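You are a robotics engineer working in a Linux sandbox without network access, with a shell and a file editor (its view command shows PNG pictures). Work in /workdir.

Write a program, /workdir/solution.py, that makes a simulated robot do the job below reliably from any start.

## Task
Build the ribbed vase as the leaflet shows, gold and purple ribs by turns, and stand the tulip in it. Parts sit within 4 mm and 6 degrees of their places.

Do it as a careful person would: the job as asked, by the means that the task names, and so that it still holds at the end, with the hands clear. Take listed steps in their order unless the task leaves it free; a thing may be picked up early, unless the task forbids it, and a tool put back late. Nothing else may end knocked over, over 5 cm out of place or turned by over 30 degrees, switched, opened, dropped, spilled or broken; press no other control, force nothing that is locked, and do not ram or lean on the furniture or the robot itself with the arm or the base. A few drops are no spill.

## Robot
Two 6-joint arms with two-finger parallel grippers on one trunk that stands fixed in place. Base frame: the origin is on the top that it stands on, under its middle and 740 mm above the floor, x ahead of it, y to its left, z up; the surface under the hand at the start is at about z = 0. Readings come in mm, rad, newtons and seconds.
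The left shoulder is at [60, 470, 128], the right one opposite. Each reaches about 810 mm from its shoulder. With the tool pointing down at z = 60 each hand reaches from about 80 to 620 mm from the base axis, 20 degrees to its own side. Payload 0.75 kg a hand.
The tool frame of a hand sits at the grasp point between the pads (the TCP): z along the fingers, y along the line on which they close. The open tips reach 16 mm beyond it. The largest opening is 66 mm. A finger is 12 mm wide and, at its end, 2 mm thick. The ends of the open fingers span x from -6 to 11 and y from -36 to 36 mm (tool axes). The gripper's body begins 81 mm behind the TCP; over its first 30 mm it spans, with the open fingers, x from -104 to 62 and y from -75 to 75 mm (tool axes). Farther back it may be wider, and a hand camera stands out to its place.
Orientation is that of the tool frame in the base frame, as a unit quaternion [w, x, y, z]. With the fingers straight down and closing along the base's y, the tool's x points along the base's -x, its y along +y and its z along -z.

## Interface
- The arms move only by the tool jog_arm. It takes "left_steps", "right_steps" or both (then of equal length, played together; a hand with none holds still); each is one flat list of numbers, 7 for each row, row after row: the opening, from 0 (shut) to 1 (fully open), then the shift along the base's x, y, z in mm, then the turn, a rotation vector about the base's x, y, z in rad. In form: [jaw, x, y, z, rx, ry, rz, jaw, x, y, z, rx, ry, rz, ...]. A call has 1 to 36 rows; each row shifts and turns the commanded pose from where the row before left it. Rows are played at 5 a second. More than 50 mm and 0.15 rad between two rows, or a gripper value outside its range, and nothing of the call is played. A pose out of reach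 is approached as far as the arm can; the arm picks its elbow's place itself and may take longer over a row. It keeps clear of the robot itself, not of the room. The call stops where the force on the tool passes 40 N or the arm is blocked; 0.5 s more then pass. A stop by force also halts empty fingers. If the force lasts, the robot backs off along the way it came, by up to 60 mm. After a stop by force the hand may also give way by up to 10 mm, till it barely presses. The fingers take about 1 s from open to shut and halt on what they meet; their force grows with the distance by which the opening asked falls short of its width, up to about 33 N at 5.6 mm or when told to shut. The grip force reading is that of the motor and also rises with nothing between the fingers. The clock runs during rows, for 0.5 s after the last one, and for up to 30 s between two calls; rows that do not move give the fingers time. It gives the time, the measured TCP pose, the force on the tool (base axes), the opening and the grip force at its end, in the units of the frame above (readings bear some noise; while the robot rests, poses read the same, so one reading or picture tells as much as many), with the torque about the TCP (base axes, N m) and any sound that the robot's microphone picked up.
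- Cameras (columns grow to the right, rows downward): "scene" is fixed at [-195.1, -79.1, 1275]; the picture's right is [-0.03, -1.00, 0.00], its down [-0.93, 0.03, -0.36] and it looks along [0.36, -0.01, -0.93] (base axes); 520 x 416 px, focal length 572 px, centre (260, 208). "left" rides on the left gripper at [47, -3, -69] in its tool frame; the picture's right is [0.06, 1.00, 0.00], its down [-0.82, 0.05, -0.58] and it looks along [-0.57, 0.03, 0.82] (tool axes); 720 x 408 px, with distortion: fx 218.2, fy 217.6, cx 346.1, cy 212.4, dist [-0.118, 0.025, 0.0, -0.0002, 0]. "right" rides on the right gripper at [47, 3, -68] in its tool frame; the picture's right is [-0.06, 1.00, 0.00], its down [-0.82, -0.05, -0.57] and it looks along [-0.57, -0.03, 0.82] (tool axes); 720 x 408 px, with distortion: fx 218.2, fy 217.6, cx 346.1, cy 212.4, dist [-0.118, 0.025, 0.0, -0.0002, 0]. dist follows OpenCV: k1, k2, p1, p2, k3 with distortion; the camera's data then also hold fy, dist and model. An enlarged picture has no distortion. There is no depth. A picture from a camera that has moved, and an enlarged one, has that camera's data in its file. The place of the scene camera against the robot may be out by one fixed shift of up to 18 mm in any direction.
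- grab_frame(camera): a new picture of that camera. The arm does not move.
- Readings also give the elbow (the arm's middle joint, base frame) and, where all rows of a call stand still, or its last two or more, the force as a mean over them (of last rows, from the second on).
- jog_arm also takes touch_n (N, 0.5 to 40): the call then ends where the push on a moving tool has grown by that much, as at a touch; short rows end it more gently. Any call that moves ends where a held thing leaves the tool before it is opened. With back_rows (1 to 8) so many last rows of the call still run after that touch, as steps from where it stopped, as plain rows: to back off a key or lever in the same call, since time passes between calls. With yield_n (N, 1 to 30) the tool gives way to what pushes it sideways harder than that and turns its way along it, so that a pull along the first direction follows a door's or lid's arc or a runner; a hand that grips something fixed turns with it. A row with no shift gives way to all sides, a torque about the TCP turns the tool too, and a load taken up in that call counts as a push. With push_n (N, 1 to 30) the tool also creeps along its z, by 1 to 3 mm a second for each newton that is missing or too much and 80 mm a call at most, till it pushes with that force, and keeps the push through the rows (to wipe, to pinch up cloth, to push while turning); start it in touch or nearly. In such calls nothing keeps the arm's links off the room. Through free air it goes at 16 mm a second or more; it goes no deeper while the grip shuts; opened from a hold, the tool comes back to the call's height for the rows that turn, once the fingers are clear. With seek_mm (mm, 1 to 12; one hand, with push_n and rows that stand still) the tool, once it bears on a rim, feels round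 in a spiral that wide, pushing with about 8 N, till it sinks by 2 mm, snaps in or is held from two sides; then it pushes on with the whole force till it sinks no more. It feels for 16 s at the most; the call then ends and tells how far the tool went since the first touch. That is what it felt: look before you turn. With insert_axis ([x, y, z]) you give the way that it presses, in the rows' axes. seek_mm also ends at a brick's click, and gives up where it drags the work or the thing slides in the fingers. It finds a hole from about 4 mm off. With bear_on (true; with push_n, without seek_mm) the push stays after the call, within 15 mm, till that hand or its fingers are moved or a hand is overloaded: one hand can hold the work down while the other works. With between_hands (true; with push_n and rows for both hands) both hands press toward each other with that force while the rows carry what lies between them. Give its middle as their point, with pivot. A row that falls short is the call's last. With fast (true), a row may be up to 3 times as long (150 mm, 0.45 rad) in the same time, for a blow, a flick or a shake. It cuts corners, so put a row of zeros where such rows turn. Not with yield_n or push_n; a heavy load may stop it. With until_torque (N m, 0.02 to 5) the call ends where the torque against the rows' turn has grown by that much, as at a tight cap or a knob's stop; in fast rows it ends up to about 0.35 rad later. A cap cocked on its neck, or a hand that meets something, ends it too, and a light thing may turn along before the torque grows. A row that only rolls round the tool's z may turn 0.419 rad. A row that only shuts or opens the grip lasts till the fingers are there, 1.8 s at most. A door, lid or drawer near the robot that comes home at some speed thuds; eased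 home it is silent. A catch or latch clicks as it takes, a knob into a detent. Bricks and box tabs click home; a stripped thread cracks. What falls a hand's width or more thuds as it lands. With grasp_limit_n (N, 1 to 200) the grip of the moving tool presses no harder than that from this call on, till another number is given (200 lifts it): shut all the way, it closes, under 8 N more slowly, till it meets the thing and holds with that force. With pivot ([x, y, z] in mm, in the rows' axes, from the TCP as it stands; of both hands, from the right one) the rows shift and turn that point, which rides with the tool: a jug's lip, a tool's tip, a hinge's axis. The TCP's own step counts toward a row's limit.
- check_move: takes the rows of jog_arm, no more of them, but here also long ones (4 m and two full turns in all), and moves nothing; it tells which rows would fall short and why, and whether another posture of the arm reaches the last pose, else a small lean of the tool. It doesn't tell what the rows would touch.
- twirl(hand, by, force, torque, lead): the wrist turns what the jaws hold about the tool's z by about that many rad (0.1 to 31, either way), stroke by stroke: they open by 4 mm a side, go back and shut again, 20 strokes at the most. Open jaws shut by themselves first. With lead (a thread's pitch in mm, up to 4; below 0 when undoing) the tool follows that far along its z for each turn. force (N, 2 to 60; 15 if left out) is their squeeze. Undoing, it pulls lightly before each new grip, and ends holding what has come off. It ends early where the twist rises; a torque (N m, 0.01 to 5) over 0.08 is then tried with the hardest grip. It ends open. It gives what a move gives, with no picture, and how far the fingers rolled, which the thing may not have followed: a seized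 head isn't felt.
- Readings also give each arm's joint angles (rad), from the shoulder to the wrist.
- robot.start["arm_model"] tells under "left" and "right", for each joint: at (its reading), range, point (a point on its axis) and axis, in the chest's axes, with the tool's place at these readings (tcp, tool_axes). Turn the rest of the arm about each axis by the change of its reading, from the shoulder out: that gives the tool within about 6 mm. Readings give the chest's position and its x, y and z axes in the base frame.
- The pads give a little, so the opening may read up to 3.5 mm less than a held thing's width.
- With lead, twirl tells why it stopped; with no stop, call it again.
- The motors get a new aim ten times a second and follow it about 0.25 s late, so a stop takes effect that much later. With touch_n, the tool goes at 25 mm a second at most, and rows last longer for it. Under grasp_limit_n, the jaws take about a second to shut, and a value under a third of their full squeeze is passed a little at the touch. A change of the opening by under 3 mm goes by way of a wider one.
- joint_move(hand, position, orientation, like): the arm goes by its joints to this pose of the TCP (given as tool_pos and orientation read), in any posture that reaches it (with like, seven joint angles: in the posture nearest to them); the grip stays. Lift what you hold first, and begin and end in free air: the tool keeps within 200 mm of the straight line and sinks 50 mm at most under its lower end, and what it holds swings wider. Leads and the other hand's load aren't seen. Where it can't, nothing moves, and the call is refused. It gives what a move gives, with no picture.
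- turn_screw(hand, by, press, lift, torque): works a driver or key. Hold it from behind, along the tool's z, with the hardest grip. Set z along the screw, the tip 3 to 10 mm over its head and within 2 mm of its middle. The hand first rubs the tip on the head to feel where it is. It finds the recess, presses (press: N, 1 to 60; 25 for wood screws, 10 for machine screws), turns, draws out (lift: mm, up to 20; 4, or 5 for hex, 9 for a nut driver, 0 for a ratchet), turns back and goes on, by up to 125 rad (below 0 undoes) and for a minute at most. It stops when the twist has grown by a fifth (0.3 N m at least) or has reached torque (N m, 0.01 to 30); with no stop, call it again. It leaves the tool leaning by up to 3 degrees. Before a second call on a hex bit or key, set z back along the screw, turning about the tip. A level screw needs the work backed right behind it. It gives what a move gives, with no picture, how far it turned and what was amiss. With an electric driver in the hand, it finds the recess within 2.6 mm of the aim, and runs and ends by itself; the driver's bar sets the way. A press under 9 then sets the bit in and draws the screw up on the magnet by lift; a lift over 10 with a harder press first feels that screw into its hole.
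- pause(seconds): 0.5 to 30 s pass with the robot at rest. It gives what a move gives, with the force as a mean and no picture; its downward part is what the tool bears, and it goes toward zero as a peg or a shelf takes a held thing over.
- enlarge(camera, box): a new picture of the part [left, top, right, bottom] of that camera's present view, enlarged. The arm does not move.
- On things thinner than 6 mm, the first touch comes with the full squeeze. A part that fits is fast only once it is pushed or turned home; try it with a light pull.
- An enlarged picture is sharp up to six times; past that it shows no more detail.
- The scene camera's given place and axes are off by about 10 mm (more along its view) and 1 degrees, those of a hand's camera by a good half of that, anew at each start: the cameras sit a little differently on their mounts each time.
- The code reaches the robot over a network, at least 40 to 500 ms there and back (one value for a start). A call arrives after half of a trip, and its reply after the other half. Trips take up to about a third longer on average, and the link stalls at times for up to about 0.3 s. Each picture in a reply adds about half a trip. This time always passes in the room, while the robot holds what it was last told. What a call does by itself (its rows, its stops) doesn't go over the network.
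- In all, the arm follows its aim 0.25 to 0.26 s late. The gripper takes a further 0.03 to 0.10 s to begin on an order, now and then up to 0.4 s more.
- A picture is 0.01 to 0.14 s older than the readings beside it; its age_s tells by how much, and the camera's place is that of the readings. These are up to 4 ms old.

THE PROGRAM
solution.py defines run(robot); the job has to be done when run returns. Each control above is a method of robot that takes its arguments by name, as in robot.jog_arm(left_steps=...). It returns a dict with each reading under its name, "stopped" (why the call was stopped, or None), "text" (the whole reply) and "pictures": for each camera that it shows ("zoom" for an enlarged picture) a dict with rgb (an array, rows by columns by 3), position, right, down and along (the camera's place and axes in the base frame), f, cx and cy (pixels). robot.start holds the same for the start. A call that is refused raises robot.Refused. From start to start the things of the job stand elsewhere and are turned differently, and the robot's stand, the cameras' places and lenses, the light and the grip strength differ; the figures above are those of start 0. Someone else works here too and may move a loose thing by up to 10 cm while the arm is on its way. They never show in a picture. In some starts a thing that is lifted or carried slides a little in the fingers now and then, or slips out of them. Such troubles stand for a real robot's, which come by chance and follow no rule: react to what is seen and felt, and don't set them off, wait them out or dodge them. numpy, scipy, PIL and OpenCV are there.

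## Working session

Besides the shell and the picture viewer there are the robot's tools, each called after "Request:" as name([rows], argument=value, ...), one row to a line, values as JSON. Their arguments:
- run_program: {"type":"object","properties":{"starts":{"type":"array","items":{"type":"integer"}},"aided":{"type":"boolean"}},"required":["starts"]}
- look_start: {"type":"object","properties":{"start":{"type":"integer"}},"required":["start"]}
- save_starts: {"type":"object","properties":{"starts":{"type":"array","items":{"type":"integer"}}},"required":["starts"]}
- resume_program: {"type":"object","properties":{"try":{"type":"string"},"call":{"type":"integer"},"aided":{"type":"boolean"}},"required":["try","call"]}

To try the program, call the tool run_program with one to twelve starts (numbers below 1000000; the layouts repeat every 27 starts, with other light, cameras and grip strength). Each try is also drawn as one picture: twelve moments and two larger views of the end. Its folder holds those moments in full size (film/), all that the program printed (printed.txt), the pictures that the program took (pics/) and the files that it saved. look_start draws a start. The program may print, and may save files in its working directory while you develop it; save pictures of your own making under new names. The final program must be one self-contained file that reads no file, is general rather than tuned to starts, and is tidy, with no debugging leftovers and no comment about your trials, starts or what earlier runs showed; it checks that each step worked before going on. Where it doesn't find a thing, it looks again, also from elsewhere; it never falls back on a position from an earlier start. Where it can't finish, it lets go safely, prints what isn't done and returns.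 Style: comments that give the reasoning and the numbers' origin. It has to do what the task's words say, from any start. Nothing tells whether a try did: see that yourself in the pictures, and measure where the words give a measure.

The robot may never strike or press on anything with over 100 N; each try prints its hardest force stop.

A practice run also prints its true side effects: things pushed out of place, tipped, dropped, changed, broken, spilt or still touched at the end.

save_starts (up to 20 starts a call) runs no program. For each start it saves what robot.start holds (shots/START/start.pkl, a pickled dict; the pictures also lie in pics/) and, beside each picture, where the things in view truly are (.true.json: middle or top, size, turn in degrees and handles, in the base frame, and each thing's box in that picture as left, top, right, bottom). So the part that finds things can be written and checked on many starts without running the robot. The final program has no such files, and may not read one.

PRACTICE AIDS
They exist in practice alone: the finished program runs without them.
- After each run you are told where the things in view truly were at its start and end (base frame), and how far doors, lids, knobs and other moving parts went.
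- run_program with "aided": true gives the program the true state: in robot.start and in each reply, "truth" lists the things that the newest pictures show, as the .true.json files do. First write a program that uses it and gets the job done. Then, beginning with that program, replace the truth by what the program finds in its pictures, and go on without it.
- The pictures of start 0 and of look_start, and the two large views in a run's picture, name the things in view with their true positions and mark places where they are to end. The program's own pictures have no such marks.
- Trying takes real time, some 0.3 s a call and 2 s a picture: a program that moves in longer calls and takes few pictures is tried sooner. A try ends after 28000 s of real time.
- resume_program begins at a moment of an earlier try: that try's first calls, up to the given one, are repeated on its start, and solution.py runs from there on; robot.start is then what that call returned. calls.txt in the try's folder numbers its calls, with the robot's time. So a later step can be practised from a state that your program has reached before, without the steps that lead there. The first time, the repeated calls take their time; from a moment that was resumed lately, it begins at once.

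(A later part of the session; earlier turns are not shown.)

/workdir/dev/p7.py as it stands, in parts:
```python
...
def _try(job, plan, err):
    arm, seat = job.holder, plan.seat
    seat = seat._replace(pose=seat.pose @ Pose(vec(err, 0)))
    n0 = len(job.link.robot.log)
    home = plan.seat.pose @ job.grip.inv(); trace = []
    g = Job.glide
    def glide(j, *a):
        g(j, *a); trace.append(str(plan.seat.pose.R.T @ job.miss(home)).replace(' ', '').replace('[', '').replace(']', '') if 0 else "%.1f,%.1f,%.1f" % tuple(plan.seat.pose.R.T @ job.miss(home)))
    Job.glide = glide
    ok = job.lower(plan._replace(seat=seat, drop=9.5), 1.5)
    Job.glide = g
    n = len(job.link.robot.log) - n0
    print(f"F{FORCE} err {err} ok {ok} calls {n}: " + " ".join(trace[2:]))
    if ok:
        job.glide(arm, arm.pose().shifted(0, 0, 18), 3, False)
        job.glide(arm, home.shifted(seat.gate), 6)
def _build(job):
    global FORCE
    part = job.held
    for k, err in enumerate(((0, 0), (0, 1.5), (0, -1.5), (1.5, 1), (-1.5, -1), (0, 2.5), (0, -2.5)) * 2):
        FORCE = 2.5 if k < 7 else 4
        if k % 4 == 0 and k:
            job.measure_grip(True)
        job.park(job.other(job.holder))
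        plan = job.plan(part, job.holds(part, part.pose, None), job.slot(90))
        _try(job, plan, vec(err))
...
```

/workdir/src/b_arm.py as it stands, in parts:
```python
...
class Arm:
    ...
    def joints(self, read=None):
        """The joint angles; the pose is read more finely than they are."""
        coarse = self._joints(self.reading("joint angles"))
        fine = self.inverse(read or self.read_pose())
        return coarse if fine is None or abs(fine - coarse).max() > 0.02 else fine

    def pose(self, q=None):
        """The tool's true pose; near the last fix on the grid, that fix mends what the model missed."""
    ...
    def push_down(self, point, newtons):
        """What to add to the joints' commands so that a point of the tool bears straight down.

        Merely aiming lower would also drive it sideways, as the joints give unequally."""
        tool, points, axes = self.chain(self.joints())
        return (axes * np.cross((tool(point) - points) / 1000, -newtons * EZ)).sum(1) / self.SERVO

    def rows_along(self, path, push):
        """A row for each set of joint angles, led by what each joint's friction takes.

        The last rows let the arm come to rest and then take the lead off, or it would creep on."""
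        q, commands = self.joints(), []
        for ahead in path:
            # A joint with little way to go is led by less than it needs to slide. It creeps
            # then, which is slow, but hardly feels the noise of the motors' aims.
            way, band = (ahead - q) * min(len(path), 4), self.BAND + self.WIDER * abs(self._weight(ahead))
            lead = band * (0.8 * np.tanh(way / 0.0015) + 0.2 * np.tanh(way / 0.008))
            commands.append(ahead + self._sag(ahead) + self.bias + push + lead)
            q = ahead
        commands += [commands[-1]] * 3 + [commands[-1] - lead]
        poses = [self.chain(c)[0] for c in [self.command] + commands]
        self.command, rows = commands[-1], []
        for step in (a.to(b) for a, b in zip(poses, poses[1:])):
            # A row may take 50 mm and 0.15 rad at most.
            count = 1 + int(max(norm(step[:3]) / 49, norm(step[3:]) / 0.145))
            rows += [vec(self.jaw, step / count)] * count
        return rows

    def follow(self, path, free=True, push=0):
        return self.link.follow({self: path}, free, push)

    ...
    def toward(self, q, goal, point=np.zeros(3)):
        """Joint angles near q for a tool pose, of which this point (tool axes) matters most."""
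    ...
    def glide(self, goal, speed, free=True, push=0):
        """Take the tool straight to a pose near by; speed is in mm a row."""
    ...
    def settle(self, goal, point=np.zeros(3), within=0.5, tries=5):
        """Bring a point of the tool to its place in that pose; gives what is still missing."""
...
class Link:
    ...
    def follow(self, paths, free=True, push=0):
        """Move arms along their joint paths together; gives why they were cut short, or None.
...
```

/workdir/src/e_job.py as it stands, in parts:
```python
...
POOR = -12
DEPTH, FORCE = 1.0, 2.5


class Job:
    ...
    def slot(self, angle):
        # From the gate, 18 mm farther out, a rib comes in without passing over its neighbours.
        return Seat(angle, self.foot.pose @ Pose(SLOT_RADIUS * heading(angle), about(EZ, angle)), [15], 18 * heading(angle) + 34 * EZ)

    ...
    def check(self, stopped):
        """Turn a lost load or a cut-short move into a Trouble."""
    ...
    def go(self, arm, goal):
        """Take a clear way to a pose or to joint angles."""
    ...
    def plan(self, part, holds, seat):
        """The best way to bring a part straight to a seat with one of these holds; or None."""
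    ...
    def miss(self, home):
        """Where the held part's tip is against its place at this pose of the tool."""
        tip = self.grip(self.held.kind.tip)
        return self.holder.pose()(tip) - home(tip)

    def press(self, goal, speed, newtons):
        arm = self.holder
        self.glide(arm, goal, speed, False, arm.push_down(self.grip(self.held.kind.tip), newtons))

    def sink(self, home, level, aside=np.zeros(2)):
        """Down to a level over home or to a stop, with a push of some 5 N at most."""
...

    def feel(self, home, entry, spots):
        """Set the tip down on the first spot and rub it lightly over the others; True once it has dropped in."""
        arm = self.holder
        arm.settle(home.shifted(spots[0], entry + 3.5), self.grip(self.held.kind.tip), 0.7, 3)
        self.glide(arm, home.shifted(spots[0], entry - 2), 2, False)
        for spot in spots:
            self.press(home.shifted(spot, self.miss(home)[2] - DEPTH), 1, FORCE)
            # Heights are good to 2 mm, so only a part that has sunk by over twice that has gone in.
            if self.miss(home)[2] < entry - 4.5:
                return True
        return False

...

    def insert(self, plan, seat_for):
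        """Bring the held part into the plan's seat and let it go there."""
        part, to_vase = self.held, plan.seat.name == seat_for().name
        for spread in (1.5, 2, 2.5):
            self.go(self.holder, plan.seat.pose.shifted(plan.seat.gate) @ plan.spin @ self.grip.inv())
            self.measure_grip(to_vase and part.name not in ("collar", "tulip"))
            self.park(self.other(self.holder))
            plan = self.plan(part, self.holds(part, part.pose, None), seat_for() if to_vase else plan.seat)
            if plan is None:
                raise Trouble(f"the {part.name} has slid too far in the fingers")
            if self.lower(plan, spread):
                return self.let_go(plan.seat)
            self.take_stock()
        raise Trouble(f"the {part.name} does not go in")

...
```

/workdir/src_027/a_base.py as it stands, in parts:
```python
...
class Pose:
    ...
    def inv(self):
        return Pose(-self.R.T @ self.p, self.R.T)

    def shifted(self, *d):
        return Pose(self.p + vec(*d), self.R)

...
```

Request:
resume_program(try="027_start118", call=235, aided=true)

```text
start 118: the program ran to its end; ended at 1552 s after 409 calls; force stops 0; side effects: vase rib is still touched; picture: runs/029_start118/film.png
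truly, at the start (base frame, mm): gold vase rib middle [230.0, 35.0, 84.0], turned -180.0 degrees; purple vase rib middle [230.0, -235.0, 84.0], turned -180.0 degrees; gold vase rib middle [240.0, 90.0, 84.0], turned 0.0 degrees; purple vase rib middle [240.0, -290.0, 84.0], turned 0.0 degrees; gold vase rib middle [230.0, 145.0, 84.0], turned -180.0 degrees; purple vase rib middle [230.0, -345.0, 84.0], turned -180.0 degrees; teal vase tube middle [365.0, 50.0, 87.0], turned -90.0 degrees; gold vase collar middle [317.0, -400.0, 15.0], turned 23.0 degrees; red glitter tulip middle [388.0, -129.0, 19.0], turned 26.0 degrees; marble vase foot middle [265.0, -100.0, 19.0], turned -90.0 degrees; teal project board middle [290.0, -100.0, 22.0], turned -90.0 degrees; vase leaflet middle [560.0, -100.0, 133.0], turned -90.0 degrees
truly, at the end (base frame, mm): gold vase rib middle [265.0, -139.0, 88.0], turned -91.0 degrees; purple vase rib middle [267.0, -42.0, 121.0], turned 90.0 degrees; gold vase rib middle [302.0, -78.0, 88.0], turned 29.0 degrees; purple vase rib middle [240.0, -290.0, 84.0], turned 0.0 degrees; gold vase rib middle [230.0, -77.0, 88.0], turned 149.0 degrees; purple vase rib middle [230.0, -345.0, 84.0], turned 180.0 degrees; teal vase tube middle [365.0, 50.0, 87.0], turned -90.0 degrees; gold vase collar middle [317.0, -400.0, 15.0], turned 23.0 degrees; red glitter tulip middle [379.0, -133.0, 19.0], turned 27.0 degrees; marble vase foot middle [265.0, -98.0, 19.0], turned -91.0 degrees; teal project board middle [290.0, -100.0, 22.0], turned -90.0 degrees; vase leaflet middle [560.0, -100.0, 133.0], turned -90.0 degrees
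7,15.2 -1.0,3.0,21.8 -1.5,3.4,15.3 -0.4,2.4,15.3 -0.7,2.5,15.3 -0.3,2.7,15.3 0.1,2.9,15.3 0.5,2.1,15.3 0.1,2.4,15.1 0.3,3.4,20.7 0.7,3.1,27.5 17.0,4.2,35.3
F2.5 err [ 0.  -2.5] ok True calls 8: 0.3,-1.4,14.0 0.9,-0.7,11.9 1.2,0.3,9.5
F4 err [0. 0.] ok False calls 36: -2.0,0.6,15.5 0.9,-0.4,14.9 1.0,-0.4,14.9 0.8,-0.8,15.0 1.7,0.4,14.8 1.5,-1.0,14.8 1.2,-1.1,14.7 -0.7,2.0,20.3 -0.2,0.6,14.8 3.3,0.4,14.4 3.3,0.3,14.4 3.2,0.0,14.5 3.2,0.3,14.4 3.1,-0.7,14.6 2.8,-0.6,14.5 0.6,-0.4,20.5 -2.9,0.6,14.9 -1.4,0.0,14.5 -0.2,0.6,14.6 -0.3,-0.2,14.4 0.4,0.3,14.5 0.4,-1.0,14.7 -0.6,-1.2,14.6 -1.9,0.9,19.3 -0.1,0.8,26.4 17.0,0.2,33.1
F4 err [0.  1.5] ok True calls 8: 1.0,0.9,12.7 3.3,0.9,3.8
F4 err [ 0.  -1.5] ok False calls 38: -0.4,-0.9,14.9 0.5,-1.4,14.8 0.7,-1.2,14.7 0.7,-1.5,14.7 1.7,-1.1,14.6 1.4,-2.4,14.7 1.2,-2.5,14.7 -0.2,-0.7,17.7 0.8,-1.0,15.8 2.6,-1.4,14.6 2.8,-1.4,14.5 3.1,-1.8,14.6 4.4,-0.6,14.4 3.9,-2.2,14.6 3.4,-2.1,14.5 1.6,-1.1,20.1 -1.6,-1.2,15.0 -0.6,-1.2,14.2 0.1,-1.3,14.2 0.8,-1.4,14.5 0.8,-1.2,14.3 0.7,-2.5,14.5 0.5,-2.5,14.5 -1.4,-1.3,20.7 0.0,-2.4,27.2 18.4,-1.5,34.4
F4 err [1.5 1. ] ok False calls 34: 0.6,0.6,14.5 2.1,0.4,14.2 2.3,0.9,14.2 2.8,0.4,14.1 3.5,1.1,14.1 3.0,-0.4,14.0 3.2,-0.5,13.9 0.2,0.2,20.2 3.0,0.3,14.5 4.0,-0.1,13.9 4.0,0.1,13.9 4.3,-0.2,13.8 4.8,0.1,13.6 4.7,-1.0,14.0 5.0,-1.3,13.9 2.4,0.3,21.6 -0.2,0.8,14.3 0.4,0.3,14.1 0.7,0.5,14.1 1.2,0.2,14.2 2.5,0.9,14.0 2.4,-0.2,14.1 2.3,-0.3,13.9 0.7,1.5,17.9 2.7,0.4,26.9 18.8,1.1,34.8
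F4 err [-1.5 -1. ] ok False calls 38: -3.5,-0.9,14.9 -0.3,-1.5,14.2 -0.1,-1.4,14.1 -0.4,-2.3,14.2 0.9,-1.3,14.3 0.8,-2.7,14.3 0.9,-2.6,14.2 -1.5,-1.4,19.2 0.1,-2.5,15.6 2.7,-1.8,14.0 2.4,-1.8,13.9 2.0,-3.0,13.9 2.8,-1.9,13.8 2.2,-3.0,13.8 2.4,-2.5,13.9 -1.5,-2.6,22.5 -4.5,-2.2,14.7 -2.0,-1.8,14.2 -2.3,-1.9,14.3 -2.2,-2.0,14.2 -1.5,-1.6,14.2 -1.4,-2.4,14.4 -1.8,-2.4,14.3 -4.1,-0.9,20.6 -2.8,-0.8,27.5 15.2,0.2,33.4
F4 err [0.  2.5] ok True calls 19: -1.5,2.9,15.2 -1.0,2.8,15.2 -0.7,2.8,15.2 -0.4,2.6,15.1 0.4,3.3,15.0 0.1,2.1,15.2 0.2,2.0,15.2 0.7,2.7,18.9 0.7,0.4,15.0 2.9,0.9,13.6 2.8,0.6,12.3 3.9,0.3,6.4
F4 err [ 0.  -2.5] ok False calls 36: -0.9,-2.0,15.7 0.4,-2.3,15.4 0.6,-2.3,15.5 1.2,-2.8,15.4 2.1,-2.2,15.4 -0.0,-3.9,15.0 1.0,-3.1,14.9 0.0,-2.5,19.4 0.3,-2.5,15.8 2.5,-2.9,14.9 2.8,-2.6,14.9 3.2,-2.9,15.0 3.3,-2.7,15.0 4.0,-3.4,15.1 3.8,-3.6,14.9 1.7,-2.2,22.0 -3.1,-2.1,14.9 -1.5,-1.9,14.9 -1.0,-1.7,14.9 -0.6,-2.2,14.9 0.3,-1.4,14.6 0.4,-3.0,14.8 0.1,-3.3,14.7 -0.9,-1.9,18.7 0.3,-0.8,26.7 17.0,-0.5,33.5
```

```bash
cd /workdir; python3 - <<'E'
p='src/b_arm.py'; b=open(p).read(); e=open('src/e_job.py').read()
def rep(s,old,new):
    assert s.count(old)==1,(s.count(old),old); return s.replace(old,new)
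b=rep(b,'''        for ahead in path:
''','''        for ahead, extra in zip(path, np.broadcast_to(push, (len(path), 6))):
''')
b=rep(b,'self.bias + push + lead)','self.bias + extra + lead)')
e=rep(e,e[e.index('    def feel(self'):e.index('    def insert(self')],'''    def tap(self, home, start, end):
        """Tap the tip along a line on the rim. Under a steady push it would stick; the soft arm would only bend."""
        arm, tip, height = self.holder, self.grip(self.held.kind.tip), self.miss(home)[2] - DEPTH
        ends = [arm.toward(arm.joints(), home.shifted(spot, height), tip) for spot in (start, end)]
        path = [(arm.joints() + ends[0]) / 2, ends[0]] + list(np.linspace(*ends, 30))
        self.check(arm.follow(path, False, np.outer([LOW, LOW, FORCE, FORCE] * 8, arm.push_down(tip, 1))))

    def lower(self, plan, spread):
        """Lower the held part into its seat; True once it is in. After a miss it is back at the gate."""
        arm, seat = self.holder, plan.seat
        home, aside = seat.pose @ plan.spin @ self.grip.inv(), np.zeros(2)
        self.go(arm, home.shifted(seat.gate))
        self.held.last_seat = seat
        self.glide(arm, home.shifted(0, 0, seat.gate[2] - 6), 6)
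        for entry, level in zip(seat.entries, seat.entries[1:] + [plan.drop or -3]):
            if self.miss(home)[2] > entry + 10:
                self.glide(arm, home.shifted(aside, entry + 7), 4)
            arm.settle(home.shifted(aside, entry + 3.5), self.grip(self.held.kind.tip), 0.7, 3)
            self.glide(arm, home.shifted(aside, entry - 2), 2, False)
            self.press(home.shifted(aside, self.miss(home)[2] - 2), 1, 2)
            # A tab is bevelled at its ends but not on its sides, so the taps go to and fro across its slot.
            lines = [aside + spread * np.array([(along, -across), (along, across)]) @ seat.pose.R[:2, :2].T
                     for along, across in ((0, 1), (0, -1.7), (1, 1.3), (-1, -1.3), (0, 2))]
            # Heights are good to 2 mm, so only a part that has sunk by over twice that has gone in.
            while self.miss(home)[2] > entry - 4.5:
                if not lines:
                    self.glide(arm, home.shifted(aside, seat.gate[2] - 6), 3, False)
                    self.glide(arm, home.shifted(seat.gate), 6)
                    return False
                self.tap(home, *lines.pop(0))
            aside = np.clip(self.miss(home)[:2], -3, 3)
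            self.sink(home, max(level, entry - 18), aside)
            while (height := self.miss(home)[2]) > level + 32:
                self.glide(arm, home.shifted(aside, max(height - 25, level + 14)), 5)
        if level < entry - 18:
            self.sink(home, level, aside)
        return True

''')
e=rep(e,"DEPTH, FORCE = 1.0, 2.5\n","DEPTH, LOW, FORCE = 0.5, -1.5, 3.5\n")
open(p,'w').write(b); open('src/e_job.py','w').write(e)
s=open('dev/p7.py').read()
s=s.replace("g = Job.glide","g = Job.check").replace("Job.glide = glide","Job.check = glide").replace("Job.glide = g","Job.check = g").replace("trace[2:]","trace[3:]")
s=s.replace("FORCE = 2.5 if k < 7 else 4","LOW, FORCE = (-1.5, 3.5) if k < 6 else (-3, 3.5)").replace("global FORCE","global FORCE, LOW").replace("F{FORCE}","L{LOW}")
s=s.replace("((0, 0), (0, 1.5), (0, -1.5), (1.5, 1), (-1.5, -1), (0, 2.5), (0, -2.5))","((0, 1.5), (0, -1), (1.5, 1.5), (-1.5, -1), (0, 2.5), (0, -2))")
open('dev/p7.py','w').write(s)
E
dev/build.sh dev/spy.py dev/p7.py
```

```text
1967 solution.py
```

Request:
resume_program(try="027_start118", call=235, aided=true)

```text
start 118: the program ran to its end; ended at 1314 s after 177 calls; force stops 0; side effects: vase rib is still touched; picture: runs/030_start118/film.png
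truly, at the start (base frame, mm): gold vase rib middle [230.0, 35.0, 84.0], turned -180.0 degrees; purple vase rib middle [230.0, -235.0, 84.0], turned -180.0 degrees; gold vase rib middle [240.0, 90.0, 84.0], turned 0.0 degrees; purple vase rib middle [240.0, -290.0, 84.0], turned 0.0 degrees; gold vase rib middle [230.0, 145.0, 84.0], turned -180.0 degrees; purple vase rib middle [230.0, -345.0, 84.0], turned -180.0 degrees; teal vase tube middle [365.0, 50.0, 87.0], turned -90.0 degrees; gold vase collar middle [317.0, -400.0, 15.0], turned 23.0 degrees; red glitter tulip middle [388.0, -129.0, 19.0], turned 26.0 degrees; marble vase foot middle [265.0, -100.0, 19.0], turned -90.0 degrees; teal project board middle [290.0, -100.0, 22.0], turned -90.0 degrees; vase leaflet middle [560.0, -100.0, 133.0], turned -90.0 degrees
truly, at the end (base frame, mm): gold vase rib middle [265.0, -140.0, 88.0], turned -89.0 degrees; purple vase rib middle [268.0, -40.0, 119.0], turned 90.0 degrees; gold vase rib middle [299.0, -78.0, 88.0], turned 30.0 degrees; purple vase rib middle [240.0, -289.0, 84.0], turned 0.0 degrees; gold vase rib middle [228.0, -79.0, 88.0], turned 151.0 degrees; purple vase rib middle [230.0, -344.0, 84.0], turned 180.0 degrees; teal vase tube middle [365.0, 51.0, 87.0], turned -90.0 degrees; gold vase collar middle [317.0, -399.0, 15.0], turned 23.0 degrees; red glitter tulip middle [379.0, -132.0, 19.0], turned 27.0 degrees; marble vase foot middle [264.0, -99.0, 19.0], turned -89.0 degrees; teal project board middle [290.0, -99.0, 22.0], turned -90.0 degrees; vase leaflet middle [560.0, -100.0, 133.0], turned -90.0 degrees
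L-1.5 err [0.  1.5] ok True calls 10: -1.6,1.0,15.6 -0.8,0.8,15.5 2.6,1.1,12.2 0.9,-0.0,8.3
L-1.5 err [ 0. -1.] ok False calls 13: -1.9,-1.1,15.7 -0.4,-1.0,15.4 1.0,0.4,15.1 -1.1,-3.4,15.9 3.6,0.6,12.7 -3.3,-3.3,15.9 0.5,0.9,15.0 -0.6,-1.1,27.6 17.2,-0.6,33.4
L-1.5 err [1.5 1.5] ok True calls 8: 0.1,1.2,15.2 1.5,1.1,14.9 5.3,1.8,10.8 4.0,-0.6,7.9
L-1.5 err [-1.5 -1. ] ok False calls 14: -2.5,-1.3,15.7 -1.7,-1.5,15.3 -1.0,-0.2,15.2 -2.0,-4.8,15.8 0.6,-1.7,15.1 -4.4,-4.8,15.7 -1.5,1.0,15.0 -2.3,-3.3,25.4 16.0,-2.0,33.1
L-1.5 err [0.  2.5] ok True calls 9: -1.5,1.3,15.2 0.6,1.0,13.6 1.5,0.9,12.5 1.2,-0.7,9.3
L-1.5 err [ 0. -2.] ok True calls 10: -1.0,-2.8,15.2 -0.4,-2.7,15.1 2.1,0.0,12.0 1.4,-1.4,7.5
L-3 err [0.  1.5] ok False calls 13: -1.7,1.2,15.3 -1.2,1.0,15.2 -0.4,3.2,15.2 0.3,-1.6,14.8 2.8,1.2,15.4 -0.7,-2.5,15.0 0.8,2.4,15.4 -0.3,0.3,25.9 17.8,0.2,33.7
L-3 err [ 0. -1.] ok False calls 15: -0.5,-0.9,14.9 -0.2,-0.8,14.9 1.2,0.0,15.0 0.5,-5.5,15.3 4.5,0.2,13.5 -1.9,-3.3,15.4 2.1,1.6,15.6 -0.0,-1.9,27.1 17.4,0.4,35.4
L-3 err [1.5 1.5] ok True calls 9: 0.8,0.4,12.8 0.5,0.6,11.7 1.9,1.4,11.8 2.6,-0.7,9.5
L-3 err [-1.5 -1. ] ok False calls 13: -2.9,-1.6,14.8 -2.6,-1.2,14.9 -0.4,-0.9,15.0 -1.5,-4.2,15.3 3.4,0.3,12.8 -3.5,-4.0,15.3 -0.3,2.0,14.5 -0.0,-0.5,26.3 15.9,0.4,33.0
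L-3 err [0.  2.5] ok False calls 13: -2.4,2.4,15.2 -1.3,2.4,15.5 2.5,3.5,13.2 1.0,0.8,11.8 1.8,2.5,12.6 -2.0,-0.3,14.6 2.6,2.5,11.5 1.3,2.9,27.2 18.4,3.2,33.2
L-3 err [ 0. -2.] ok False calls 13: -1.7,-1.6,15.4 -0.8,-1.9,15.3 0.5,-1.3,15.4 -0.6,-5.1,15.1 3.6,0.9,12.7 -2.3,-4.2,15.2 0.7,0.2,14.6 0.5,-1.5,25.0 18.4,-2.0,31.7
```

```bash
cd /workdir; ls; ls dev runs | head -120; wc -l src/*.py; cat dev/resume.txt
```

```text
__pycache__
dev
pics
runs
shots
solution.py
src
src_023
src_026
src_027
start0
dev:
build.sh
calls.py
drop.py
drop_tpl.py
env.py
fake.py
fallen.py
fric.py
jobs.py
kin.py
layouts.py
mkdrop.py
mkstate.py
model.py
mont.py
p0.py
p1.py
p2.py
p3.py
p4.py
p5.py
p6.py
p7.py
probe_base.py
redo.py
replay.py
resume.txt
solution_025.py
spy.py
state.pkl
tail.py
tilt.py
tips.py
v0.py
v1.py

runs:
003_start3
004_start3
005_start3
006_start11
006_start2
006_start6
007_start2
008_start2
009_start2
010_start2
011_start2
012_start2
013_start11
013_start14
013_start2
013_start6
014_start11
014_start2
014_start6
015_start2
016_start2
017_start11
017_start6
018_start3
018_start5
019_start21
019_start4
019_start5
019_start8
020_start1
020_start3
021_start41
021_start43
021_start52
021_start56
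021_start59
021_start62
023_start100
023_start101
023_start102
023_start103
023_start104
023_start105
024_start100
024_start102
024_start105
024_start106
024_start107
025_start200
025_start201
025_start202
025_start203
026_start106
026_start108
026_start109
026_start110
026_start111
027_start111
027_start112
027_start114
027_start115
027_start117
027_start118
028_start118
029_start118
030_start118
  295 src/a_base.py
  354 src/b_arm.py
  268 src/c_world.py
  172 src/d_see.py
  753 src/e_job.py
 1842 total
/workdir/dev/state.pkl
```

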